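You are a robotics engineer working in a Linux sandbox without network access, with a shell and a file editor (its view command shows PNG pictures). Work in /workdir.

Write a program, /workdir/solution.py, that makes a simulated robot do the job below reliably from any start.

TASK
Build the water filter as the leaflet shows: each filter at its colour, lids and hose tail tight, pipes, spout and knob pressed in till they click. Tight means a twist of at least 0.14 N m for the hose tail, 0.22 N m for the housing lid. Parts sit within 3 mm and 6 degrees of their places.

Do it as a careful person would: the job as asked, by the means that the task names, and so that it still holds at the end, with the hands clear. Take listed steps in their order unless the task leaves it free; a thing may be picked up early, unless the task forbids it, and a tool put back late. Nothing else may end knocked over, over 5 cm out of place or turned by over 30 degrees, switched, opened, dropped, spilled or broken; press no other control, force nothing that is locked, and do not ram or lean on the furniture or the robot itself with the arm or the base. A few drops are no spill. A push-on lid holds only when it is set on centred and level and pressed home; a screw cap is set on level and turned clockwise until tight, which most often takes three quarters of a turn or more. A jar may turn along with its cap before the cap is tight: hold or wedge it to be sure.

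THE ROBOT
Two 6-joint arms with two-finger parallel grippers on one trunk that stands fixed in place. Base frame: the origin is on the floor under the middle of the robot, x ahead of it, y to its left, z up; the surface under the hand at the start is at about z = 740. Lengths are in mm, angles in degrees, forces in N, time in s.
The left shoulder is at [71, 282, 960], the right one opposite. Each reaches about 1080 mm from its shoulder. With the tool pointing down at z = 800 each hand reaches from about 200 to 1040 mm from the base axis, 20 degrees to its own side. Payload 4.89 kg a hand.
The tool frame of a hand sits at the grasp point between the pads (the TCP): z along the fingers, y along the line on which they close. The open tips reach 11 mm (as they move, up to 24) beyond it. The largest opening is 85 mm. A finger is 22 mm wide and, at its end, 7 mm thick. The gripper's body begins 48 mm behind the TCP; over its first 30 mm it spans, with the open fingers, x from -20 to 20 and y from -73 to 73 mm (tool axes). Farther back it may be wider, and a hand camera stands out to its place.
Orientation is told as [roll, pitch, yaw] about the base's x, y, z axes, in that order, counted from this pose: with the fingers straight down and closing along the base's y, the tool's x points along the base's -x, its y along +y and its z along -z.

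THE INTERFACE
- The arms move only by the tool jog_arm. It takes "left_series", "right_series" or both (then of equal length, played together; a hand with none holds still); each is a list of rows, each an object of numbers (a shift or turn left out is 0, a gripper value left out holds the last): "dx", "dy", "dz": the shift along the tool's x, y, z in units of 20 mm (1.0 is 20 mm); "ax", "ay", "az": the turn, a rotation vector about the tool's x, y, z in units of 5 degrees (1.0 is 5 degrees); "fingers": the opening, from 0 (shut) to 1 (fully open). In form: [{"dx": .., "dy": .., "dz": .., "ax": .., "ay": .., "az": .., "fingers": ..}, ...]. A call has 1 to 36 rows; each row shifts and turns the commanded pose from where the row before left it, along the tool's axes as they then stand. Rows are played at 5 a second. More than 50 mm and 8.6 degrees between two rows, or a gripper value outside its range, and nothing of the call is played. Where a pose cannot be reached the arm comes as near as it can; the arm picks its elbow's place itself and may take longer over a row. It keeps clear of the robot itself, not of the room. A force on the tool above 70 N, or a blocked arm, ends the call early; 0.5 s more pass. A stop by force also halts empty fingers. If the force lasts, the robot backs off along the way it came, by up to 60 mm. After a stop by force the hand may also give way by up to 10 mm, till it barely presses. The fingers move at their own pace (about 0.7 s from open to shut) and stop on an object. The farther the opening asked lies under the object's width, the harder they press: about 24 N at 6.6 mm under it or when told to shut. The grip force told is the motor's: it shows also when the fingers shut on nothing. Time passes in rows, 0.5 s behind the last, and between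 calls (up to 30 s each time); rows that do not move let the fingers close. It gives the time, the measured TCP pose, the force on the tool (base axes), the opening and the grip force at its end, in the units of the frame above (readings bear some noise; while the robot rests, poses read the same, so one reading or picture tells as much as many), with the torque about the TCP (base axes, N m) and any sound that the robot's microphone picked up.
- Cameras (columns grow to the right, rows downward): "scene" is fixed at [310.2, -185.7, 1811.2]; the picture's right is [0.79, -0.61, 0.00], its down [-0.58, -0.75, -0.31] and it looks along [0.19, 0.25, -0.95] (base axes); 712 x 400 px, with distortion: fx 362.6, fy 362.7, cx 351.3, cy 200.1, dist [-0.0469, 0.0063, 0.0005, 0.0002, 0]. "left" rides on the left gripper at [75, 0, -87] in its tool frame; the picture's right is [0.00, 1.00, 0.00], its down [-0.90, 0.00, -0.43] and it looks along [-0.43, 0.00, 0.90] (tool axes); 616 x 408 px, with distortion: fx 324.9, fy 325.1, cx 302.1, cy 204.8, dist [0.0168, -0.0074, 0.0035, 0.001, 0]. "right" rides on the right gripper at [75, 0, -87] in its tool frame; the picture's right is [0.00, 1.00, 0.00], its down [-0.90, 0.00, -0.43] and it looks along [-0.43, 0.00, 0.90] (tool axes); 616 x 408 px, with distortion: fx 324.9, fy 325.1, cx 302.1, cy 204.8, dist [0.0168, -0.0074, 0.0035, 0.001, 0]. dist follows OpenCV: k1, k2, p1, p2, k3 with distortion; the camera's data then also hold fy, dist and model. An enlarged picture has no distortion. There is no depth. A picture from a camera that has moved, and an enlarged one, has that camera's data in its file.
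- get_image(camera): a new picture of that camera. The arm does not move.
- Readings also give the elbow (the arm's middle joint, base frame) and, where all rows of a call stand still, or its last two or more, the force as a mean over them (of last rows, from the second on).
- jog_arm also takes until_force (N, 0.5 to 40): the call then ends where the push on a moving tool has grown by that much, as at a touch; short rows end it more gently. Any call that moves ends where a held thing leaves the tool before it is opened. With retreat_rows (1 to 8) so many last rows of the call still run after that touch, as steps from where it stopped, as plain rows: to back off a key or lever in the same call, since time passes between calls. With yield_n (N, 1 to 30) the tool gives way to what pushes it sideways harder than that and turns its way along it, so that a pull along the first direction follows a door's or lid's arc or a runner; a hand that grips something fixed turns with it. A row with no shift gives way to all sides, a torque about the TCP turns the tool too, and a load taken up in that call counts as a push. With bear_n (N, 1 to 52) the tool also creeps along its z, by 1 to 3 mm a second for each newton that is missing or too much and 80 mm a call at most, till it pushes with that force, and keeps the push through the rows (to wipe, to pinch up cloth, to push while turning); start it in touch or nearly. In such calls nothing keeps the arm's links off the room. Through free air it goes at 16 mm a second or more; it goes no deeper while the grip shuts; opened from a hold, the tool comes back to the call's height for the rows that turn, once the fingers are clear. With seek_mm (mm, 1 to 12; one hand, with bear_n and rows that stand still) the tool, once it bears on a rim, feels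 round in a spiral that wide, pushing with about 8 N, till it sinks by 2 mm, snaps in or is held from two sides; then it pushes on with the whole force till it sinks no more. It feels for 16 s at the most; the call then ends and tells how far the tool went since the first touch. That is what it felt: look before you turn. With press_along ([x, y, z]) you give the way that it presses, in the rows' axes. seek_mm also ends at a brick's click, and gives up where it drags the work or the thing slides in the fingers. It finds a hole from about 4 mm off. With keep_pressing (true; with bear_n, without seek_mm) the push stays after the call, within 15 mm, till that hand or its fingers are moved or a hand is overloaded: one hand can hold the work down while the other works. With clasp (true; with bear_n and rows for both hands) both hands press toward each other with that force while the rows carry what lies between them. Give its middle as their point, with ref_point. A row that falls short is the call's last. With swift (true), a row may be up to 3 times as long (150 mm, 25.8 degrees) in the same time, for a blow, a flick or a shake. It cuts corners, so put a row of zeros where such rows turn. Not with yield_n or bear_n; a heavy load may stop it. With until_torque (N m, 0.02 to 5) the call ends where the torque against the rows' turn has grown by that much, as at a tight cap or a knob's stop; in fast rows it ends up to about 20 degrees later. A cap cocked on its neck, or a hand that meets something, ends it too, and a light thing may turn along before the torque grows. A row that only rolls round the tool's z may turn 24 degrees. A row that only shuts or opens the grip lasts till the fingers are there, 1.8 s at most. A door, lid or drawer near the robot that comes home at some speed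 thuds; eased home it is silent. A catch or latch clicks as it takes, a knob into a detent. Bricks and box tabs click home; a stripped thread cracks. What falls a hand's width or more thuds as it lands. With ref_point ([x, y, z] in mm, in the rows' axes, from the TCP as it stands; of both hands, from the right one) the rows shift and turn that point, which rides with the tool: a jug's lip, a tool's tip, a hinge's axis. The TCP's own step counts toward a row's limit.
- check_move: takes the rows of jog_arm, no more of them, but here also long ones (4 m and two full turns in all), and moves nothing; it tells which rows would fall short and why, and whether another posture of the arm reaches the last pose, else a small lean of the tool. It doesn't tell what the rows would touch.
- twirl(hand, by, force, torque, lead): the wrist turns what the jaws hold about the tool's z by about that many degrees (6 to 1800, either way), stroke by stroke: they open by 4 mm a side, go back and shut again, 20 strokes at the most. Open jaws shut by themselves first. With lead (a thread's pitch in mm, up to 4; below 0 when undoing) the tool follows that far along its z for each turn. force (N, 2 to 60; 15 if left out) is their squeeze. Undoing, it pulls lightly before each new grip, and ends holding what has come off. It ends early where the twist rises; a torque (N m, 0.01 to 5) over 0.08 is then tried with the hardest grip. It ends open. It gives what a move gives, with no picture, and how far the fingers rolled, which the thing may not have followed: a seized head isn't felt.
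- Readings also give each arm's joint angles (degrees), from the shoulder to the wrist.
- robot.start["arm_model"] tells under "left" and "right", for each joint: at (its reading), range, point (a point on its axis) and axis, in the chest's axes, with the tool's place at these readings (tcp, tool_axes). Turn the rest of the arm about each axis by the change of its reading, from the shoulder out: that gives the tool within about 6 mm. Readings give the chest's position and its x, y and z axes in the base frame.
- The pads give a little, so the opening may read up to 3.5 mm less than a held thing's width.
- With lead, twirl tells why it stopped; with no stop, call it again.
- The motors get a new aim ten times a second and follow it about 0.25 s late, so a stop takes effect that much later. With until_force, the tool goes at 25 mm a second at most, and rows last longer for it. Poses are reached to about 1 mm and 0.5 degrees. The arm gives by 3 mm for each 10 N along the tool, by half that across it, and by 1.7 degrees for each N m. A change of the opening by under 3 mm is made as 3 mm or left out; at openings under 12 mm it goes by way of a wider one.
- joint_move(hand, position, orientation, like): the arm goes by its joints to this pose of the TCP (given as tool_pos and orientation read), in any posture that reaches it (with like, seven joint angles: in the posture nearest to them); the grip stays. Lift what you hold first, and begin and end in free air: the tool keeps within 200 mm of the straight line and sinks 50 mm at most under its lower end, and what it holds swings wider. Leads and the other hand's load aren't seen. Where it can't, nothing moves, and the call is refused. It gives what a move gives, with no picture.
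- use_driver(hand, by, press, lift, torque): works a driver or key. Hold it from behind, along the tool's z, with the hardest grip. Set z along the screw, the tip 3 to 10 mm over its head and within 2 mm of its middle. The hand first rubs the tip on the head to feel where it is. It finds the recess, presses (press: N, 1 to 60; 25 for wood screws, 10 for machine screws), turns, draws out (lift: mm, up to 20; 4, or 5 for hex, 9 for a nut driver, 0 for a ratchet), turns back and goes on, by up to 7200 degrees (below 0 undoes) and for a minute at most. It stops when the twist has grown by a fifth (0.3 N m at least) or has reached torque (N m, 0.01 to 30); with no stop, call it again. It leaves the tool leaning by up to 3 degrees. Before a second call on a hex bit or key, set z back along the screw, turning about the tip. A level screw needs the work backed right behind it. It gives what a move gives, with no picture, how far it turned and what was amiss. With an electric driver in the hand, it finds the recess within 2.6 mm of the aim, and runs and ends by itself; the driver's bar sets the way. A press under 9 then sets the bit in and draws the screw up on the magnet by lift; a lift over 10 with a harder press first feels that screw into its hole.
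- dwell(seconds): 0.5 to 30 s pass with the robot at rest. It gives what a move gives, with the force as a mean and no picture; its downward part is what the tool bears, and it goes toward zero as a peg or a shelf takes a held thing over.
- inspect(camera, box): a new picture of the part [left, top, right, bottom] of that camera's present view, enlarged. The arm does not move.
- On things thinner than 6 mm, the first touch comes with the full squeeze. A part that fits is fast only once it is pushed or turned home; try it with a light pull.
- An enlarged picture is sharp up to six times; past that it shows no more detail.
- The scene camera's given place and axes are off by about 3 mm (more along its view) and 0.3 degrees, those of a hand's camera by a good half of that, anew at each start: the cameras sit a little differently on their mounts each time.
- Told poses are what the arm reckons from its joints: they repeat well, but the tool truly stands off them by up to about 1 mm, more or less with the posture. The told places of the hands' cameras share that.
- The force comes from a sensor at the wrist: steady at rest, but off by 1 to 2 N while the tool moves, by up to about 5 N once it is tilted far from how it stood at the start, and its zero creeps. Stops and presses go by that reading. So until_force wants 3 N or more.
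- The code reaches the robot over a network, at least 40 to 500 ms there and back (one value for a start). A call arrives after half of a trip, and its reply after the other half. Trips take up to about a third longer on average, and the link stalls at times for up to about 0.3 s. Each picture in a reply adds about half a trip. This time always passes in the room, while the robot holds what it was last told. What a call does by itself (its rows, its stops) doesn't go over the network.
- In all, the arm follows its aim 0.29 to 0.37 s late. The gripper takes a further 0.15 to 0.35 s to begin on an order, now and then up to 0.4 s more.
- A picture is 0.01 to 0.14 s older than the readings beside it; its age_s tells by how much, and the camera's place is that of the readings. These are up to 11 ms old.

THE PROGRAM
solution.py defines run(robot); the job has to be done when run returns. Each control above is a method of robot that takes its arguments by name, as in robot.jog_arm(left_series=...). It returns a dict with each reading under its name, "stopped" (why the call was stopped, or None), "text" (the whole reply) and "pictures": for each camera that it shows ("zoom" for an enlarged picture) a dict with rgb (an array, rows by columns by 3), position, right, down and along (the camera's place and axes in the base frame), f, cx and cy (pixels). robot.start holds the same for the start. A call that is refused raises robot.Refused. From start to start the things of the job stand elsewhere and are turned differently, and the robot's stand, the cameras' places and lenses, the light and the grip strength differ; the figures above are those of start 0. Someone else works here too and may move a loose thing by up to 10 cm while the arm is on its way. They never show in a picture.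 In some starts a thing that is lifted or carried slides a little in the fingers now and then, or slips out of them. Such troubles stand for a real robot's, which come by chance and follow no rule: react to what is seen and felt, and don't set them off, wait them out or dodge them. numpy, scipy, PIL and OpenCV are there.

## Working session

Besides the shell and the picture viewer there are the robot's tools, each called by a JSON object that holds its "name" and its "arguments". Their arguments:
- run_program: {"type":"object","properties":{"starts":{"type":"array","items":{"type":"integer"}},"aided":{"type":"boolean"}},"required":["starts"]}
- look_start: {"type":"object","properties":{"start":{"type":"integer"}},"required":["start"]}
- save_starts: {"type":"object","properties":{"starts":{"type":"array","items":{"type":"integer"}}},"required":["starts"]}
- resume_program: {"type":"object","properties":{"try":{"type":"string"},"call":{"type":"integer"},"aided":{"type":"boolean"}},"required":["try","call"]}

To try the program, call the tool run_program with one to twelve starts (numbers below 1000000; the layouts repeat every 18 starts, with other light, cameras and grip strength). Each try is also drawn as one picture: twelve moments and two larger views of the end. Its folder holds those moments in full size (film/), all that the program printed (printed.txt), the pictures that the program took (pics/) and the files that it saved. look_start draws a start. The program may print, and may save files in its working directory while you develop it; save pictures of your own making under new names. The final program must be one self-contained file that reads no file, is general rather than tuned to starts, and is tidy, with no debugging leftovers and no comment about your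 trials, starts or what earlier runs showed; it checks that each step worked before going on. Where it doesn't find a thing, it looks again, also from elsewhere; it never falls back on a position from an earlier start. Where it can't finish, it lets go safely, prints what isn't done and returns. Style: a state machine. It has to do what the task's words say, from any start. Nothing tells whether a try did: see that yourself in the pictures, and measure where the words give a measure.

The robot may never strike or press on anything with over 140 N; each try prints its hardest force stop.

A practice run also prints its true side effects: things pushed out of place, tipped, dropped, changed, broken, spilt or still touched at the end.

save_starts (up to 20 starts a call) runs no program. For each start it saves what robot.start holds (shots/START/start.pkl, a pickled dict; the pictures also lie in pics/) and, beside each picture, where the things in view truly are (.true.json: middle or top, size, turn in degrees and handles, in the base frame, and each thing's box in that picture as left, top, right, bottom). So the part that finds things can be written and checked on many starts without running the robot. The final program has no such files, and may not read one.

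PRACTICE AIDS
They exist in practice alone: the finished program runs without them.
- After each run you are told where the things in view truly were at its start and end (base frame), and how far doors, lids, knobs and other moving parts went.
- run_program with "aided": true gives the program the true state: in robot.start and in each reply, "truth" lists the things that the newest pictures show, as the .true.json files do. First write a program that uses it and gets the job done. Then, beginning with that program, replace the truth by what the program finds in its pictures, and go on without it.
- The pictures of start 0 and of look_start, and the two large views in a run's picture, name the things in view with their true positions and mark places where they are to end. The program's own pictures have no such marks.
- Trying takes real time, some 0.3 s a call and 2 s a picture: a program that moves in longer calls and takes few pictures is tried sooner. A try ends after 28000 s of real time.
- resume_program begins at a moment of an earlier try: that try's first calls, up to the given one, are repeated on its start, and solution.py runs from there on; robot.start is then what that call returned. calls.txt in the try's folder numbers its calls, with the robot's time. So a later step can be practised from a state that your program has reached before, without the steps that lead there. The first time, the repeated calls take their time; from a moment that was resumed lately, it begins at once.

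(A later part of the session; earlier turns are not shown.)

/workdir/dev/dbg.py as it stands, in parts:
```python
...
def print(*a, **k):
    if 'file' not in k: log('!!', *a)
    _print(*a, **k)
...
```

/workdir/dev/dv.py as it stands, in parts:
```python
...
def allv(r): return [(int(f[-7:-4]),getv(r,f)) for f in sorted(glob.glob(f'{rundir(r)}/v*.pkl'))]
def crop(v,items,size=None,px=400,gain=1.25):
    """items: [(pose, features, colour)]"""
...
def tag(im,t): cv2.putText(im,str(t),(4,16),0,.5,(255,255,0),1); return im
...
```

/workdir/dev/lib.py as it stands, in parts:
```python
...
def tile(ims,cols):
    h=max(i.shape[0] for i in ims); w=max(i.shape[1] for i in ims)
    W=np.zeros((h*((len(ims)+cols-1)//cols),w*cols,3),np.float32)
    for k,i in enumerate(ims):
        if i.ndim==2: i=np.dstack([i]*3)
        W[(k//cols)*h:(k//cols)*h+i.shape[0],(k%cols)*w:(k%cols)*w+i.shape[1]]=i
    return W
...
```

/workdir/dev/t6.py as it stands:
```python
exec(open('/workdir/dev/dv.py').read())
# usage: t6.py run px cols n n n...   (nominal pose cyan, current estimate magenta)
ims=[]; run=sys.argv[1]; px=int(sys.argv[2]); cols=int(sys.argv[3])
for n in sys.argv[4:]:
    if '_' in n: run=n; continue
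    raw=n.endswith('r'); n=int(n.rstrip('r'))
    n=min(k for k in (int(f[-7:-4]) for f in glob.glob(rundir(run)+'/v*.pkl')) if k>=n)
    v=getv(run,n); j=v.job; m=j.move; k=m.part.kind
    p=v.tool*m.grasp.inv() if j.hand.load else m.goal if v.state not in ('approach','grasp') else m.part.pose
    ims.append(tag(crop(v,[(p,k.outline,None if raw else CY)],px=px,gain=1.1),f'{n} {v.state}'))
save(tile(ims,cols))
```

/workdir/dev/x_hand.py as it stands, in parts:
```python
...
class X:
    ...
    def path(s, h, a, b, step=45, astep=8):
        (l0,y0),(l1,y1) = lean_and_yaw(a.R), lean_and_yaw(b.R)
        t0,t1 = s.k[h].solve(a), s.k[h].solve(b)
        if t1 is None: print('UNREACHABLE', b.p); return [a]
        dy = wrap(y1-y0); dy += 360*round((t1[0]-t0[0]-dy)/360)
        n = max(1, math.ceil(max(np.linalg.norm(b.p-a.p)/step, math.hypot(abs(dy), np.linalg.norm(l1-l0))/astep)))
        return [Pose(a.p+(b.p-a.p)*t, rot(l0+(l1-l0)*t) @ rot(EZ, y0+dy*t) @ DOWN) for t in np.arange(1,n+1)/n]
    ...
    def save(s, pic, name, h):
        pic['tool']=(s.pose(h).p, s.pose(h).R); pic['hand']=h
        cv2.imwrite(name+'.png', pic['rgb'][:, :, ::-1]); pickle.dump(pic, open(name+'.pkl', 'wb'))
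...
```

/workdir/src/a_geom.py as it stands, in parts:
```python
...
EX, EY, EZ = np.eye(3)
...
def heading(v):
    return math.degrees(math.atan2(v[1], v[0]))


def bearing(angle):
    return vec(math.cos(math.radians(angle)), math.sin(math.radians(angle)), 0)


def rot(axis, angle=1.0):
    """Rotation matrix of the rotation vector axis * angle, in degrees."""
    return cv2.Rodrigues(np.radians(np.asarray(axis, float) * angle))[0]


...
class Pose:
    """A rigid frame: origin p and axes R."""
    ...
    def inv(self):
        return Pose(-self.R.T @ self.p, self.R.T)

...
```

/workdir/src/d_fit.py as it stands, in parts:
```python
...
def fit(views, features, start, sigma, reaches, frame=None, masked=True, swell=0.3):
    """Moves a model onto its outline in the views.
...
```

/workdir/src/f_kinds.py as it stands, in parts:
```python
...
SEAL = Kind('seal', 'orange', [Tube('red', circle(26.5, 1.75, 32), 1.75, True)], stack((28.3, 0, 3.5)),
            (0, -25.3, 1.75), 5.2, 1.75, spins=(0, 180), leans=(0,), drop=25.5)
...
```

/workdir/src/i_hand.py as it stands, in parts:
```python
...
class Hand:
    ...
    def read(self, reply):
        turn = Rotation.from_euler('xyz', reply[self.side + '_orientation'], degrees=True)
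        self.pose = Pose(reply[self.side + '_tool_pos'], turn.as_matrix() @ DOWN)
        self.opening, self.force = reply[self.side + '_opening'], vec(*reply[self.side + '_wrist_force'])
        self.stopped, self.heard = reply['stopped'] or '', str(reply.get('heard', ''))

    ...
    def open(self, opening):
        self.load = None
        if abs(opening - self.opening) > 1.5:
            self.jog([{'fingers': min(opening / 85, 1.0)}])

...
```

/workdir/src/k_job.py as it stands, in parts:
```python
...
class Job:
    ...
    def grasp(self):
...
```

View /workdir/dev/v.png

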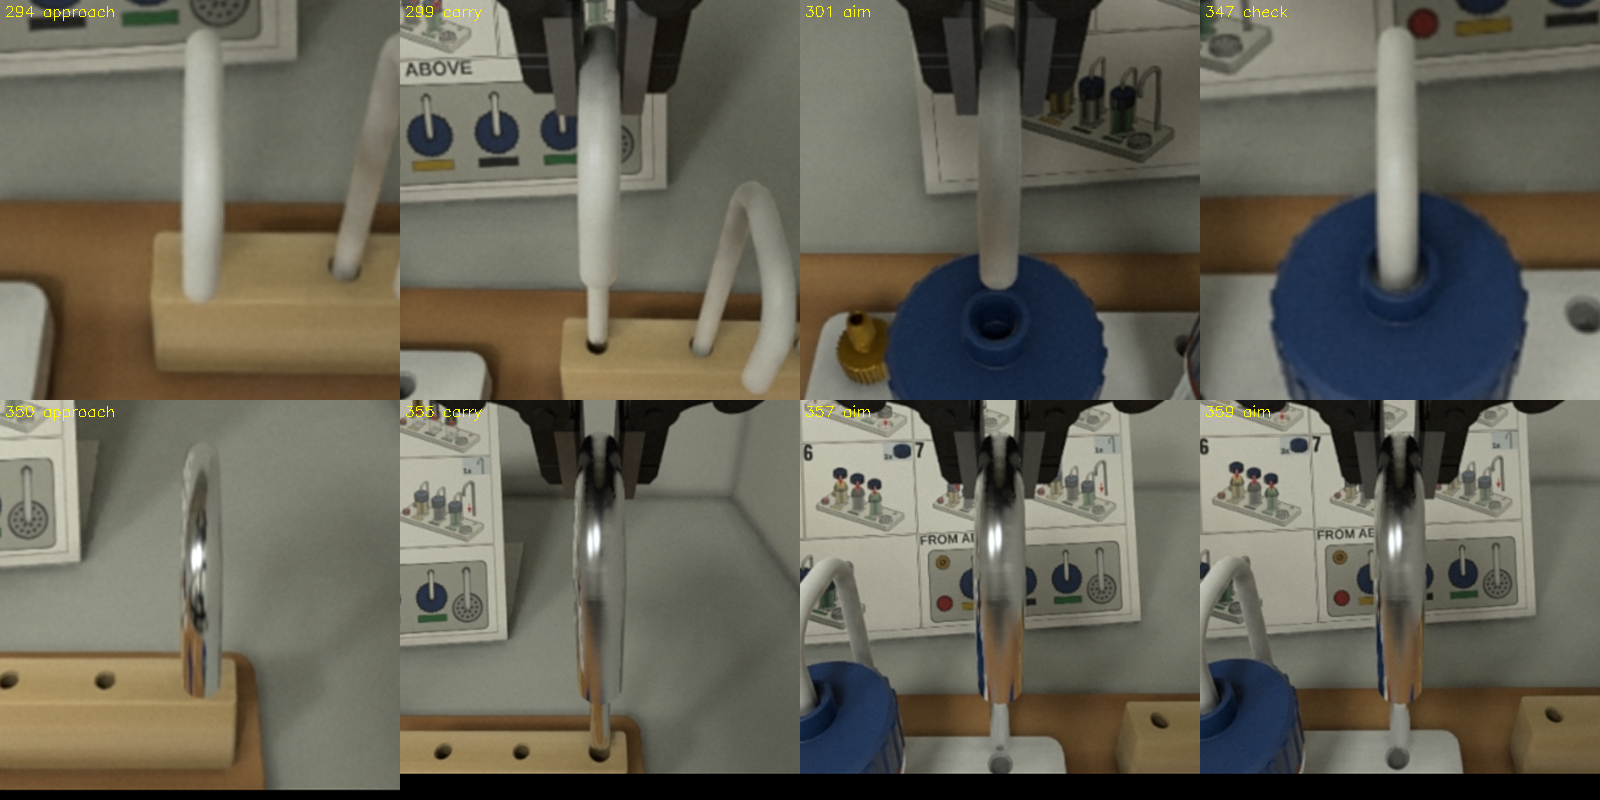

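```bash
cd /workdir; grep -A22 "^\[101\] APPROACH" runs/015_start201/log.txt | cut -c1-210; grep -A20 "^\[203\] APPROACH" runs/015_start201/log.txt | tail -9 | cut -c1-200;  grep "^    base" runs/015_start218/log.txt | head -2 | cut -c1-500; python3 dev/t6.py 015_start201 330 5 212r 217r 232r 247r 250r 102 107 135 137 139
```

```text
[101] APPROACH housing left spin 0 lean -55 cost 11.0 drop 0.0 aside from [574.6, 401.4, 765.7] to [443.8, -80.4, 750.2]
  102 t258.2 l 1  [578.5, -79.1, 922.3] [0.2, -1.7, -44.8] F [-0.3, -0.1, -0.8] M [0.0, -0.06, 0.0] op 62.0   
  103 t263.6 l 23  [592.5, 444.9, 835.2] [0.4, 32.2, 69.3] F [-0.2, -0.5, -1.0] M [0.04, -0.01, 0.03] op 62.0 0.1  
  104 get_image left
    sight 0.86 [-0.1, 0.8, -1.4] [-5.5, 0.0, 0.3] err [-2.3, 0.9, -0.3] tilt 87.0/87
[104] GRASP 
  105 t264.7 l 1  [577.7, 438.6, 823.5] [-0.4, 31.8, 74.7] F [-0.2, 0.1, -1.0] M [-0.02, -0.02, 0.05] op 62.0   
  106 t267.8 l 12 {'until_force': 6} [572.2, 411.8, 775.5] [0.2, 32.1, 75.0] F [0.0, -0.1, -1.0] M [-0.01, -0.01, 0.02] op 62.0 0.1  
  107 t270.0 l 1  [572.1, 411.8, 775.6] [0.2, 32.1, 75.0] F [-0.3, -0.3, -1.3] M [0.0, -0.01, 0.02] op 48.0 25.9  
  108 t271.4 l 3  [571.9, 411.7, 805.6] [0.2, 32.1, 75.0] F [-0.1, -0.4, -2.2] M [0.0, 0.01, 0.01] op 48.0 25.4  
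[108] CARRY gap 42.3 off [112.0, 432.8]
  109 get_image left
    gauge 0.16 vs nominal [0.0, 0.0, 0.0] [0.0, 0.0, 0.0] err [0.4, 2.6, -0.9] tilt 87.1/87
  110 t273.4 l 29  [571.7, 411.7, 938.5] [-0.1, 31.7, 75.0] F [-0.1, -0.3, -1.6] M [-0.05, 0.01, 0.0] op 30.4 1.4 row 6: the held thing left the tool {'stopped in row 6 (left hand)': 'the held thing left the to
!! Trouble: the housing is not between the fingers.
[110] RECOVER 
  111 t275.2 l 1  [571.6, 411.6, 938.7] [0.0, 31.8, 75.0] F [0.3, -0.5, -2.0] M [-0.05, 0.07, -0.03] op 44.9 0.2  
  112 t276.9 l 5  [581.4, 446.9, 998.4] [0.0, 31.7, 75.0] F [0.1, -0.6, -1.0] M [0.07, 0.02, -0.01] op 44.9   
[112] SURVEY 
  113 t278.9 l 1  [581.5, 446.8, 998.5] [0.0, 31.7, 75.0] F [0.2, -0.5, -1.3] M [0.02, 0.05, -0.01] op 84.8 0.1  
  114 t283.2 l 18  [553.6, 2.2, 1089.7] [0.3, 0.0, -0.1] F [-0.2, 0.4, 0.1] M [-0.05, -0.03, 0.0] op 84.8 0.1  
  115 get_image left
  116 t285.5 l 7  [388.8, 92.3, 1089.3] [-0.4, 0.1, -0.1] F [-0.1, 0.0, -0.2] M [0.01, -0.02, 0.01] op 84.8 0.1  
  212 get_image right
    gauge 1.0 vs nominal [-0.8, 0.1, 0.7] [1.0, -0.2, 0.0] err [-1.1, 0.2, 0.3] tilt 1.0/1
  213 t473.1 r 20  [593.7, -17.5, 909.2] [-0.9, 0.0, 30.0] F [0.0, -0.6, 0.7] M [0.04, 0.0, 0.02] op 5.2 23.7  
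[213] AIM gap 35.3 off [0.3, -0.4]
  214 get_image right
    gauge 1.0 vs nominal [-0.9, 0.0, 0.8] [0.9, -0.3, 0.0] err [0.4, -0.3, -0.1] tilt 0.3/0
    find_seat 0.99 [0.4, -0.1, 0.0] [0.0, 0.0, -0.0] [580.5, -81.0, 773.8] -0.09
  215 t474.2 r 1  [593.7, -16.5, 908.3] [-1.1, 0.5, 30.0] F [0.0, -0.6, 0.2] M [0.06, 0.01, 0.01] op 5.2 23.9  
[215] LOWER gap 34.4 off [-0.4, 0.5]
    base [830.8, 19.8, 773.6] 0.05 [('link', 30, -287, 1), ('link', 30, -333, 1), ('link', 30, -241, 1), ('spou', 18, -380, 1), ('sedi', -42, 252, 0), ('carb', -120, 234, 0), ('mine', 29, 208, 0), ('lid', -224, -389, 15), ('lid', -61, -251, 0), ('lid', -70, -350, 0), ('knob', -162, -48, 0), ('hose', -95, 152, 90), ('seal', -165, -188, 0), ('seal', -165, -272, 0), ('seal', -150, 166, 0), ('drip', -167, 81, 0), ('hous', -95, 367, 0), ('hous', -184, 325, 0), ('hous', 88, 353, 0)]
    base [830.7, 19.8, 773.5] 0.03 [('link', 30, -287, 1), ('link', 30, -241, 1), ('link', 30, -333, 1), ('spou', 18, -379, 1), ('sedi', -42, 252, 0), ('carb', -120, 233, 0), ('mine', 29, 208, 0), ('lid', -225, -389, 14), ('lid', -61, -252, 0), ('lid', -70, -351, 0), ('hose', -98, 152, 90), ('seal', -165, -188, 0), ('seal', -165, -272, 0), ('seal', -150, 165, 0), ('hous', -96, 367, 0), ('hous', -185, 325, 0), ('hous', 88, 353, 0)]
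```

View /workdir/dev/v.png

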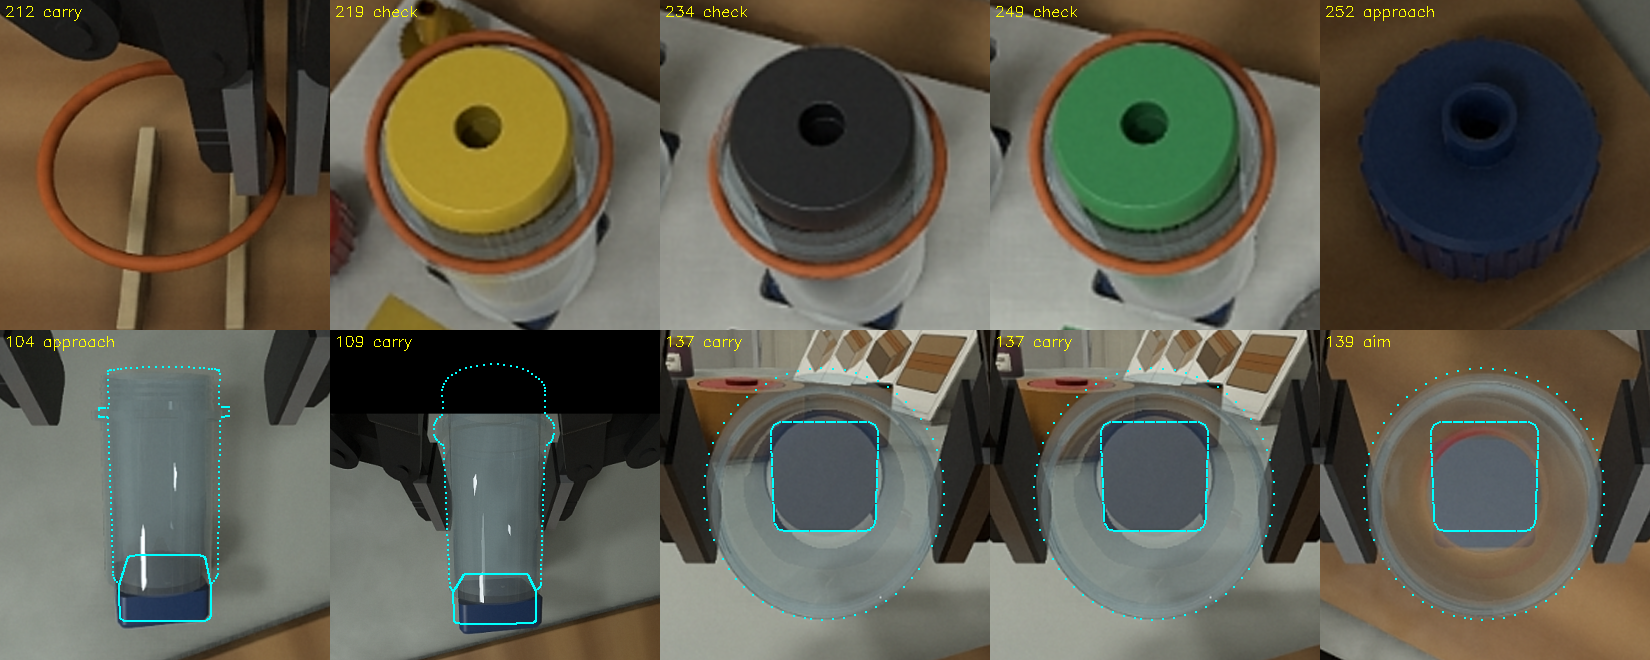

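```bash
cd /workdir; cat > dev/t9.py <<'E'
exec(open('/workdir/dev/dv.py').read())
ims=[]
for r in sorted(glob.glob(f'/workdir/runs/{sys.argv[1]}*')):
    for n,v in allv(os.path.basename(r)):
        m=v.job.move
        if v.state=='check' and m.part.kind is SEAL:
            best=[]
            for d in [None]+list(range(0,360,60)):
                p=m.goal if d is None else Pose(m.goal.p+EZ*7,rot(bearing(d),15)@m.goal.R)
                best.append(fit([v],SEAL.outline,p,(1,1,3,6,6,0),(4,3,2,1.5,1)))
            p,s=max(best,key=lambda b:b[1]); hi=-p.z*(1,1,0)
            t=min([t for t in v.truth if t['name']=='housing seal'],key=lambda t:np.linalg.norm(m.goal.p-t['centre']))
            print(r[-8:],n,f'share {s:.2f} level {best[0][1]:.2f}',(v.tool.R.T@(p.p-m.goal.p)).round(1),f'tilt {p.tilt:.0f} high side (tool) {heading(v.tool.R.T@hi):.0f}', 'held at y',m.grasp.inv().p[1].round(), t['centre'],t['tilt'])
            ims.append(tag(crop(v,[(p,SEAL.outline,None)],px=260),n))
save(tile(ims,5))
E
python3 dev/t9.py 015
```

```text
start201 219 share 1.00 level 1.00 [ 0.5 -0.1 -8.5] tilt 15 high side (tool) 133 held at y 25.0 [580.0, 4.0, 860.0] 15
start201 234 share 0.68 level 0.67 [ 1.1 -1.  -2.3] tilt 2 high side (tool) 2 held at y 25.0 [581.0, -81.0, 852.0] 0
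start201 249 share 1.00 level 0.84 [ 0.2 -0.5 -7.4] tilt 18 high side (tool) 160 held at y 25.0 [580.0, -166.0, 860.0] 18
start218 234 share 0.98 level 0.98 [-0.7 -1.  -5.4] tilt 13 high side (tool) 115 held at y 25.0 [830.0, 105.0, 859.0] 16
start218 249 share 0.90 level 0.84 [-0.6  0.2 -7.3] tilt 14 high side (tool) -150 held at y 25.0 [831.0, 20.0, 859.0] 12
start218 266 share 0.92 level 0.89 [-0.3 -0.2 -8.1] tilt 15 high side (tool) 60 held at y 25.0 [832.0, -65.0, 860.0] 18
start223 207 share 0.98 level 0.96 [-0.1 -0.9 -7.1] tilt 12 high side (tool) 77 held at y 25.0 [630.0, 105.0, 860.0] 17
start223 222 share 0.86 level 0.83 [-0.3 -0.6 -7.3] tilt 15 high side (tool) 98 held at y 25.0 [630.0, 20.0, 859.0] 15
start223 237 share 0.77 level 0.76 [-0.1 -0.3 -7.5] tilt 12 high side (tool) -123 held at y 25.0 [631.0, -65.0, 858.0] 12
```

View /workdir/dev/v.png

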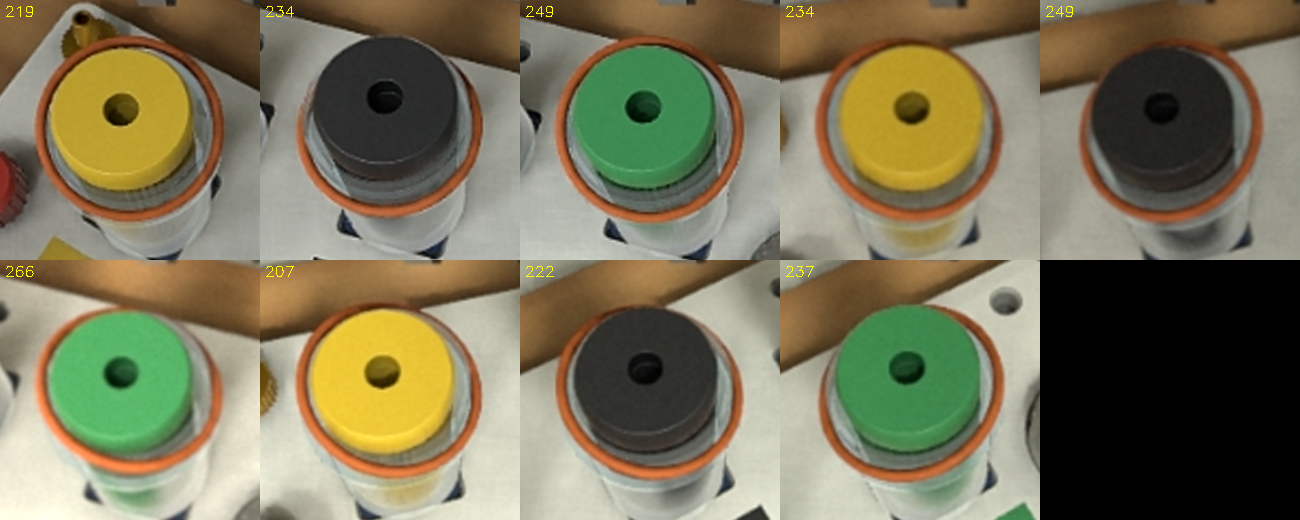

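```bash
cd /workdir; wc -l src/*.py; cat src/a_geom.py src/b_arm.py src/c_view.py
```

```text
  111 src/a_geom.py
   47 src/b_arm.py
   92 src/c_view.py
  205 src/d_fit.py
   56 src/e_base.py
  103 src/f_kinds.py
  199 src/g_spot.py
   81 src/h_room.py
  141 src/i_hand.py
  206 src/j_plan.py
  246 src/k_job.py
 1487 total
import copy
import functools
import itertools
import math

import cv2
import numpy as np
from scipy import ndimage
from scipy.spatial.transform import Rotation

# ---------------------------------------------------------------- frames

EX, EY, EZ = np.eye(3)
DOWN = np.diag([-1.0, 1.0, -1.0])


def vec(*values):
    return np.array(values, float)


def unit(v):
    return v / np.linalg.norm(v)


def wrap(angle, period=360.0):
    return (angle + period / 2) % period - period / 2


def heading(v):
    return math.degrees(math.atan2(v[1], v[0]))


def bearing(angle):
    return vec(math.cos(math.radians(angle)), math.sin(math.radians(angle)), 0)


def rot(axis, angle=1.0):
    """Rotation matrix of the rotation vector axis * angle, in degrees."""
    return cv2.Rodrigues(np.radians(np.asarray(axis, float) * angle))[0]


def rotvec(R):
    return Rotation.from_matrix(R).as_rotvec(degrees=True)


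def swing(a, b):
    """Rotation vector of the shortest turn from direction a to direction b."""
    normal = np.cross(a, b)
    size = np.linalg.norm(normal)
    if size < 1e-9:
        return np.zeros(3) if a @ b > 0 else 180 * unit(np.cross(a, vec(0.6, 0.7, 0.3)))
    return normal / size * math.degrees(math.atan2(size, a @ b))


class Pose:
    """A rigid frame: origin p and axes R."""

    def __init__(self, p=(0, 0, 0), R=np.eye(3)):
        self.p, self.R = np.array(p, float), np.array(R, float)

    def __call__(self, points):
        return np.asarray(points, float) @ self.R.T + self.p

    def __mul__(self, other):
        return Pose(self(other.p), self.R @ other.R)

    def inv(self):
        return Pose(-self.R.T @ self.p, self.R.T)

    def moved(self, shift):
        return Pose(self.p + shift, self.R)

    def raised(self, dz):
        return self.moved(EZ * dz)

    def at_height(self, z):
        return self.raised(z - self.p[2])

    def backed(self, distance):
        return self.moved(-self.z * distance)

    def turned(self, angle):
        """Turned about the vertical through its origin."""
        return Pose(self.p, rot(EZ, angle) @ self.R)

    @property
    def z(self):
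        return self.R[:, 2]

    @property
    def yaw(self):
        return heading(self.R[:, 0])

    @property
    def tilt(self):
        return math.degrees(math.acos(np.clip(self.R[2, 2], -1, 1)))


def upright(p, yaw=0.0):
    return Pose(p, rot(EZ, yaw))


def tool_pose(p, yaw=0.0, pitch=0.0):
    return Pose(p, rot(EZ, yaw) @ rot(EY, pitch) @ DOWN)


def lean_and_yaw(R):
    """Splits a tool orientation into its lean from straight down and its yaw."""
    lean = swing(-EZ, R[:, 2])
    return lean, heading((rot(lean).T @ R @ DOWN)[:, 0])


# ---------------------------------------------------------------- arms

class Trouble(Exception):
    """A step did not work out."""


class Kinematics:
    """Closed-form model of one arm in its elbow-up posture."""

    def __init__(self, model, chest):
        point, axis = np.array(model['point']) + chest, np.array(model['axis'])
        across = axis[1]
        flat = lambda v: np.linalg.norm(v - across * (v @ across))
        self.origin = point[0]
        self.upper = flat(point[3] - point[1])
        self.fore = flat(point[4] - point[3])
        self.link = (point[6] - point[5]) @ unit(np.cross(across, EZ))
        self.offset = (point[5] - point[0]) @ across
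        tcp = np.array(model['tcp']) + chest
        self.length = abs((tcp - point[5]) @ axis[6])

    def solve(self, pose):
        """Wrist turn and joint centres for a tool pose; None where it is out of reach."""
        wrist = pose.p - self.length * pose.z
        d = wrist - self.origin
        radius = math.hypot(d[0], d[1])
        if radius < abs(self.offset) + 60:
            return None
        out = bearing(heading(d) - math.degrees(math.asin(self.offset / radius)))
        side = np.cross(EZ, out)
        link = np.cross(pose.z, side)
        if np.linalg.norm(link) < 0.35:
            return None
        link = unit(link)
        knee = wrist - self.link * link
        r, h = (knee - self.origin) @ out, knee[2] - self.origin[2]
        span = math.hypot(r, h)
        bend = (span ** 2 - self.upper ** 2 - self.fore ** 2) / (2 * self.upper * self.fore)
        if not math.cos(math.radians(155)) < bend < math.cos(math.radians(14)):
            return None
        rise = math.atan2(h, r) + math.acos((span ** 2 + self.upper ** 2 - self.fore ** 2) / (2 * span * self.upper))
        elbow = self.origin + self.upper * (math.cos(rise) * out + math.sin(rise) * EZ)
        ahead = -pose.R[:, 0]
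        turn = math.degrees(math.atan2(np.cross(ahead, link) @ pose.z, ahead @ link))
        return turn, np.array([elbow, knee - side * self.offset, knee, wrist])


# ---------------------------------------------------------------- pictures

MOUNT = Pose((75, 0, -86.6), rot(EY, -25.5) @ rot(EZ, 90))

# A cue is a mix of the logarithms of red, green and blue that is higher on a thing than around it.
CUES = {'blue': (-1, 0, 1), 'red': (1, -1, 0), 'yellow': (0, 1, -1), 'green': (-1, 1, 0),
        'dark': (-0.4, -0.4, -0.2), 'shade': (0, -0.2, -0.8), 'white': (-0.2, 0.2, 1)}


def sample(image, pixels):
    flat = np.asarray(pixels, np.float32).reshape(-1, 2)
    count = len(flat)
    grid = np.resize(flat, (count // 512 + 1, 512, 2))
    values = cv2.remap(image, grid, None, cv2.INTER_LINEAR, borderMode=cv2.BORDER_REPLICATE)
    return values.reshape((-1,) + image.shape[2:])[:count].reshape(np.shape(pixels)[:-1] + image.shape[2:])


def box_points(x, y, z):
    return np.array(list(itertools.product(x, y, z)), float)


def tip_reach(opening):
    """How far the finger tips stand beyond the tool point."""
    return math.sqrt(57.0 ** 2 - (opening / 2 - 5) ** 2) - 32.5


def finger_blocks(opening):
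    half, tip = opening / 2, tip_reach(opening)
    for side in (-1, 1):
        yield box_points((-11, 11), side * vec(half, half + 8), (tip, tip - 40))
        yield np.r_[box_points((-8, 8), side * vec(half, half + 14), (tip - 5,)),
                    box_points((-14, 14), side * vec(half - 3, half + 30), (tip - 42,))]
        yield np.r_[box_points((-20, 20), side * vec(half - 2, half + 30), (tip - 38,)),
                    box_points((-20, 20), side * vec(10, half + 36), (-55,))]


class View:
    """A picture of a hand's camera, with the place that it was taken from."""

    def __init__(self, picture, tool, mount=MOUNT, opening=85.0, white=np.zeros(3)):
        self.rgb = picture['rgb'].astype(np.float32)
        self.log = (np.log(self.rgb + 8) - white).astype(np.float32)
        self.size = self.rgb.shape[1::-1]
        self.tool, self.camera = tool, tool * mount
        self.f = vec(picture['f'], picture.get('fy', picture['f']))
        self.c = vec(picture['cx'], picture['cy'])
        self.dist = np.array(picture.get('dist', np.zeros(5)), float)
        self.hidden = self.fill([tool(block) for block in finger_blocks(opening)])

    def project(self, points):
        q = (np.asarray(points, float) - self.camera.p) @ self.camera.R
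        depth = np.maximum(q[..., 2], 1.0)
        x, y = np.clip(q[..., 0] / depth, -2, 2), np.clip(q[..., 1] / depth, -2, 2)
        k1, k2, p1, p2, k3 = self.dist
        r2 = x * x + y * y
        gain = 1 + r2 * (k1 + r2 * (k2 + r2 * k3))
        return np.stack([x * gain + 2 * p1 * x * y + p2 * (r2 + 2 * x * x),
                         y * gain + 2 * p2 * x * y + p1 * (r2 + 2 * y * y)], -1) * self.f + self.c

    def on_plane(self, pixels, z):
        matrix = np.array([[self.f[0], 0, self.c[0]], [0, self.f[1], self.c[1]], [0, 0, 1]])
        q = cv2.undistortPoints(np.array(pixels, float).reshape(-1, 1, 2), matrix, self.dist)[:, 0]
        rays = np.c_[q, np.ones(len(q))] @ self.camera.R.T
        return self.camera.p + rays * ((z - self.camera.p[2]) / np.minimum(rays[:, 2:], -1e-3))

    def scale(self, point):
        """Pixels to the millimetre at a point."""
        return self.f[0] / max((point - self.camera.p) @ self.camera.z, 1.0)

    def inside(self, pixels, margin=2):
        return np.all((pixels >= margin) & (pixels < np.array(self.size) - 1 - margin), -1)

    def shows(self, pixels):
        return self.inside(pixels) & (sample(self.hidden, pixels) == 0)

    def without(self, bodies):
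        """The same view with these convex bodies blanked out."""
        view = copy.copy(self)
        view.hidden = self.hidden | self.fill(bodies)
        return view

    def fill(self, bodies):
        """Mask of the pixels that these convex bodies cover."""
        mask = np.zeros(self.size[::-1], np.uint8)
        for body in bodies:
            if ((body - self.camera.p) @ self.camera.z).max() < 10:
                continue
            corners = np.round(np.clip(self.project(body), -4000, 4000) * 4).astype(np.int32)
            cv2.fillConvexPoly(mask, cv2.convexHull(corners), 1, shift=2)
        return mask
```

```bash
cd /workdir; cat src/d_fit.py src/e_base.py
```

```text
# ---------------------------------------------------------------- fitting outlines

def circle(radius, z=0.0, count=48, centre=(0, 0)):
    a = np.linspace(0, 2 * np.pi, count, endpoint=False)
    return np.c_[centre[0] + radius * np.cos(a), centre[1] + radius * np.sin(a), np.full(count, float(z))]


def drum(*rings, centre=(0, 0)):
    """A convex body of revolution from (radius, height) pairs."""
    return np.vstack([circle(radius, z, centre=centre) for radius, z in rings])


def slab(x, y, z, corner):
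    """A box with rounded upright edges."""
    return np.vstack([circle(corner, h, 16, (a, b)) for h in z
                      for a in (x[0] + corner, x[1] - corner) for b in (y[0] + corner, y[1] - corner)])


def trace(corners, step, closed=True):
    """Evenly spaced points along a polygon, and its directions there."""
    if closed:
        corners = np.vstack([corners, corners[:1]])
    sides = np.diff(corners, axis=0)
    lengths = np.linalg.norm(sides, axis=1) + 1e-9
    ends = np.cumsum(lengths)
    at = np.arange(step / 2, ends[-1], step)
    index = np.searchsorted(ends, at)
    directions = sides[index] / lengths[index, None]
    return corners[index + 1] - directions * (ends[index] - at)[:, None], directions


class Solid:
    """The outline of a union of convex bodies."""

    def __init__(self, cue, *bodies, step=1.5):
        self.cue, self.bodies, self.step = cue, bodies, step

    def edges(self, eye):
        ahead = unit(self.bodies[0].mean(0) - eye)
        axes = rot(swing(EZ, ahead))
        flat = lambda p: ((p - eye) @ axes)[:, :2] / ((p - eye) @ ahead)[:, None] * 300
        rims = [b[cv2.convexHull(flat(b).astype(np.float32), returnPoints=False)[:, 0]] for b in self.bodies]
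        found = []
        for rim in rims:
            points, along = trace(rim, self.step)
            q, keep = flat(points), np.ones(len(points), bool)
            for other in rims:
                if other is not rim:
                    a = flat(other)
                    side = np.roll(a, -1, 0) - a
                    depth = side[:, 0] * (q[:, None, 1] - a[:, 1]) - side[:, 1] * (q[:, None, 0] - a[:, 0])
                    keep &= (depth / (np.linalg.norm(side, axis=1) + 1e-9)).min(1) < -0.3
            found.append(np.stack([points, along, points - rim.mean(0)])[:, keep])
        return np.concatenate(found, 1)


class Tube:
    """Both outlines of a bent rod."""

    def __init__(self, cue, line, radius, closed=False):
        self.cue, self.line, self.radius = cue, line, radius
        self.points, self.along = trace(line, 1.5, closed)
        ball = radius * 1.2 * np.r_[np.eye(3), -np.eye(3)]
        self.bodies = [np.r_[a + ball, b + ball] for a, b in zip(line, np.roll(line, -1, 0) if closed else line[1:])]

    def edges(self, eye):
        sight = self.points - eye
        out = np.cross(self.along, sight / np.linalg.norm(sight, axis=1, keepdims=True))
        size = np.linalg.norm(out, axis=1, keepdims=True)
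        out *= self.radius / np.maximum(size, 1e-6)
        return np.concatenate([np.stack([self.points + s * out, self.along, s * out])[:, size[:, 0] > 0.2]
                               for s in (-1, 1)], 1)


class Mark:
    """The border of a flat patch, seen only from the side that it faces."""

    def __init__(self, cue, corners, faces=1, step=1.0):
        self.cue, self.faces, self.bodies = cue, faces, []
        points, along = trace(corners, step)
        self.data = np.stack([points, along, points - corners.mean(0)])

    def edges(self, eye):
        return self.data[:, (eye[2] - self.data[0, :, 2]) * self.faces > 0]


class End(Mark):
    """The lower rim of an upright rod, as far as it is turned to the eye."""

    def edges(self, eye):
        return self.data[:, ((eye - self.data[0]) * self.data[2]).sum(1) > 0]


def find_edges(view, pose, features, reach, masked=True):
    """Looks across a model's outline for the nearest strong edges, up to `reach` mm away.

    Gives the outline's points in the model's frame, the edges' pixels, their normals and their contrast."""
    eye = pose.inv()(view.camera.p)
    scale = view.scale(pose.p)
    span = max(reach * scale, 1.5)
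    pitch = max(0.5, span / 20)
    steps = np.arange(-round(span / pitch) - 3, round(span / pitch) + 4) * pitch
    blur = max(0.8, span / 8, view.f[0] / 1200) / pitch
    found = [(np.zeros((0, 3)), np.zeros((0, 2)), np.zeros((0, 2)), np.zeros(0))]
    for feature in features:
        points, along, out = feature.edges(eye)
        if not len(points):
            continue
        pixels = view.project(pose(points))
        tangent = view.project(pose(points + 0.2 * along)) - pixels
        tangent /= np.linalg.norm(tangent, axis=1, keepdims=True) + 1e-9
        normal = tangent[:, ::-1] * (1, -1)
        normal *= np.sign(((view.project(pose(points + 0.05 * out)) - pixels) * normal).sum(1))[:, None]
        seen = view.shows(pixels) if masked else view.inside(pixels)
        if not seen.any():
            continue
        points, pixels, tangent, normal = points[seen], pixels[seen], tangent[seen], normal[seen]
        lines = pixels[:, None] + normal[:, None] * steps[:, None]
        width = max(1.0, 0.35 * scale)
        profile = sum(sample(view.rgb, lines + k * width * tangent[:, None]) for k in (-1, 0, 1)) / 3 + 8
        fall = ndimage.gaussian_filter1d(profile, blur, axis=1, order=1, mode='nearest') * blur * -2.5
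        level = ndimage.gaussian_filter1d(profile, blur, axis=1, mode='nearest')
        cue = np.broadcast_to(CUES[feature.cue], fall.shape) if feature.cue else \
            0.6 * fall / (np.linalg.norm(fall, axis=2, keepdims=True) + 1e-6)
        slope = (fall * cue / level).sum(2)
        peak = np.zeros_like(slope)
        peak[:, 1:-1] = (slope[:, 1:-1] >= slope[:, :-2]) & (slope[:, 1:-1] > slope[:, 2:])
        merit = peak * np.sqrt(np.maximum(slope, 0)) * np.exp(-0.5 * (steps / span) ** 2)
        row, best = np.arange(len(merit)), merit.argmax(1)
        # Only in linear light is the steepest point of a blurred edge the edge itself.
        light = ndimage.gaussian_filter1d(profile ** 2.2, blur, axis=1, order=1, mode='nearest')
        plain = -(light * (cue / level ** 2.2)[row, best][:, None]).sum(2)
        near = np.abs(steps - steps[best, None]) <= 1.5 * blur * pitch
        top = np.where(near, plain, -9)[:, 1:-1].argmax(1) + 1
        a, b, c = (plain[row, top + k] for k in (-1, 0, 1))
        shift = steps[top] + pitch * np.clip((a - c) / (2 * (a - 2 * b + c) - 1e-9), -1, 1)
        found.append((points, pixels + normal * shift[:, None], normal, (slope * (merit > 0))[row, best]))
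    return [np.concatenate(column) for column in zip(*found)]


def solve(errors, x, sigma, weights, tolerance):
    """Robust least squares for x, whose entries are expected within sigma of zero."""
    free = np.flatnonzero(sigma)
    x = x.copy()
    r = errors(x)
    slopes = np.column_stack([(errors(x + 0.01 * np.eye(len(x))[k]) - r) / 0.01 for k in free])
    prior = 1 / sigma[free] ** 2
    step = np.zeros(len(free))
    for width in tolerance * vec(3, 2, 1.4, 1, 1, 1):
        w = weights / (1 + ((r + slopes @ step) / width) ** 2) ** 2 / min(tolerance, 0.5) ** 2 / 4
        step = -np.linalg.solve((slopes.T * w) @ slopes + np.diag(prior), (slopes.T * w) @ r + prior * x[free])
    x[free] += step
    return x


def trust(contrast):
    return np.clip(contrast / 0.12, 0, 1) ** 2


def fit(views, features, start, sigma, reaches, frame=None, masked=True, swell=0.3):
    """Moves a model onto its outline in the views.

    sigma tells how far it may shift (mm) and turn (degrees) in `frame`. Gives the pose and the
    share of the outline that was found. The whole outline may also look a little swollen or shrunk."""
    frame = frame or Pose(start.p)
    inner = frame.inv() * start
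    place = lambda x: frame * Pose(x[:3], rot(x[3:6])) * inner
    x, sigma = np.zeros(7), vec(*sigma, swell)
    for reach in reaches:
        matches = [find_edges(view, place(x), features, reach, masked) for view in views]
        contrast = np.concatenate([m[3] for m in matches])
        if len(contrast) < 12:
            return start, 0.0

        def errors(x):
            pose = place(x)
            return np.concatenate([((v.project(pose(p)) - pixels) * normal).sum(1) / v.scale(start.p)
                                   for v, (p, pixels, normal, _) in zip(views, matches)]) + x[6]

        grain = 1 / max(v.scale(start.p) for v in views)
        weights = trust(contrast) * min(1, 70 * len(views) / len(contrast))
        x = solve(errors, x, sigma, weights, max(reach / 3, grain / 2))
    return place(x), float(np.mean((np.abs(errors(x)) < 0.4 + 0.6 * grain) * np.clip(contrast / 0.06, 0, 1)))


class Pads:
    """The outline of the open pads, as the hand's own camera sees it."""

    cue = 'dark'

    def edges(self, eye):
        lines = [((-10.5, 42.6, 7), (-10.5, 42.6, -24), -EY), ((-8, 42.6, 11.3), (8, 42.6, 11.3), -EY),
                 ((11, 44, 8.45), (11, 48.5, 8.45), EZ)]
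        return np.concatenate([np.stack([np.linspace(a, b, 14), np.tile(unit(vec(*b) - a), (14, 1)),
                                         np.tile(out, (14, 1))]) * (1, side, 1)
                               for a, b, out in lines for side in (-1, 1)], 1)


def find_mount(pictures):
    """The camera's true place on the gripper, from where it sees the open pads."""
    views = [View(picture, Pose()) for picture in pictures]
    pads, share = fit(views, [Pads()], Pose(), (2, 2, 2, 0.2, 0.2, 0.2), (6, 4, 3, 2, 1, 0.7), masked=False, swell=0)
    return pads.inv() * MOUNT, share



# ---------------------------------------------------------------- the base and its surroundings
# The base's frame lies on its top face, in the middle pocket, with x away from the labels.

BOARD, TABLE, POCKET = -24.0, -34.0, -14.0
STATIONS = (85.0, 0.0, -85.0)
STUD, SHAFT, CUP_WELL, SPOUT_HOLE = (42.0, 142.0), (-32.0, 142.0), (-24.0, -150.0), (47.0, -150.0)
PIPE_HOLE = 47.0
RACK_HOLES = [(54.5, -241.0 - 46 * k) for k in range(4)]
BOARD_AREA = (-222, 113), (-410, 388)


def rectangle(x, y, z=0.0):
    return box_points(x, y, (z,))[[0, 1, 3, 2]]


def label(y, inset=0.0):
    return rectangle((-46 + inset, -33 - inset), (y - 26 + inset, y + 26 - inset))


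BASE_OUTLINE = [Solid('white', np.vstack([slab((-64.8 + k, 64.8 - k), (-187.5 + k, 167.5 - k), z, 10 - k) for k, z in
                                          ((2.3, (0, BOARD)), (0.7, (-0.7,)), (0, (-2.3, BOARD + 2.3)))]), step=3),
                Mark('dark', circle(7.3, centre=SPOUT_HOLE))]
BASE_OUTLINE += [Mark('shade', label(y), step=1.5) for y in STATIONS]
BASE_OUTLINE += [Mark('dark', circle(5.85, centre=(PIPE_HOLE, y))) for y in STATIONS]


def spot_base(view, height):
    """Searches a view for the white slab with its three labels. Gives its pose and how well it fits."""
    pitch, half = 4.0, 52
    cells = np.mgrid[-half:half + 1, -half:half + 1].transpose(1, 2, 0) * pitch
    ground = np.dstack([*(np.mgrid[-100:180, -180:180] * pitch), np.zeros((280, 360))]) + (*view.camera.p[:2], height)
    pixels = view.project(ground)
    seen, blue = view.shows(pixels), sample(view.log[..., 2], pixels)
    image = np.where(seen, blue, np.median(blue[seen])).astype(np.float32)
    guesses = []
    for yaw in range(-180, 180, 4):
        x, y = (cells @ rot(EZ, yaw)[:2, :2]).transpose(2, 0, 1)
        face = (abs(x) < 65) & (abs(y + 10) < 177)
        marks = (abs(x + 39.5) < 7) & (abs(wrap(y, 85)) < 26) & (abs(y) < 120)
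        border = (abs(x) < 85) & (abs(y + 10) < 197) & ~face
        template = (face & ~marks) / (face & ~marks).sum() - 0.5 * marks / marks.sum() - 0.5 * border / border.sum()
        _, score, _, (column, row) = cv2.minMaxLoc(cv2.filter2D(image, -1, template.astype(np.float32)))
        guesses.append((score, yaw, ground[row, column]))
    guesses.sort(key=lambda guess: -guess[0])
    fits = [fit([view], BASE_OUTLINE, upright(p, yaw), (10, 10, 8, 0, 0, 4), (14, 8, 5, 3, 2, 1.5))
            for _, yaw, p in guesses[:3]]
    return max(fits, key=lambda found: found[1])


def base_white(view, base):
    """The colour that the camera gives to the base's white top."""
    spots = base([(x, y, 0) for x in (-25, 32, 57) for y in range(-115, 125, 8)])
    return np.log(np.median(sample(view.rgb, view.project(spots)), 0) + 8)
```

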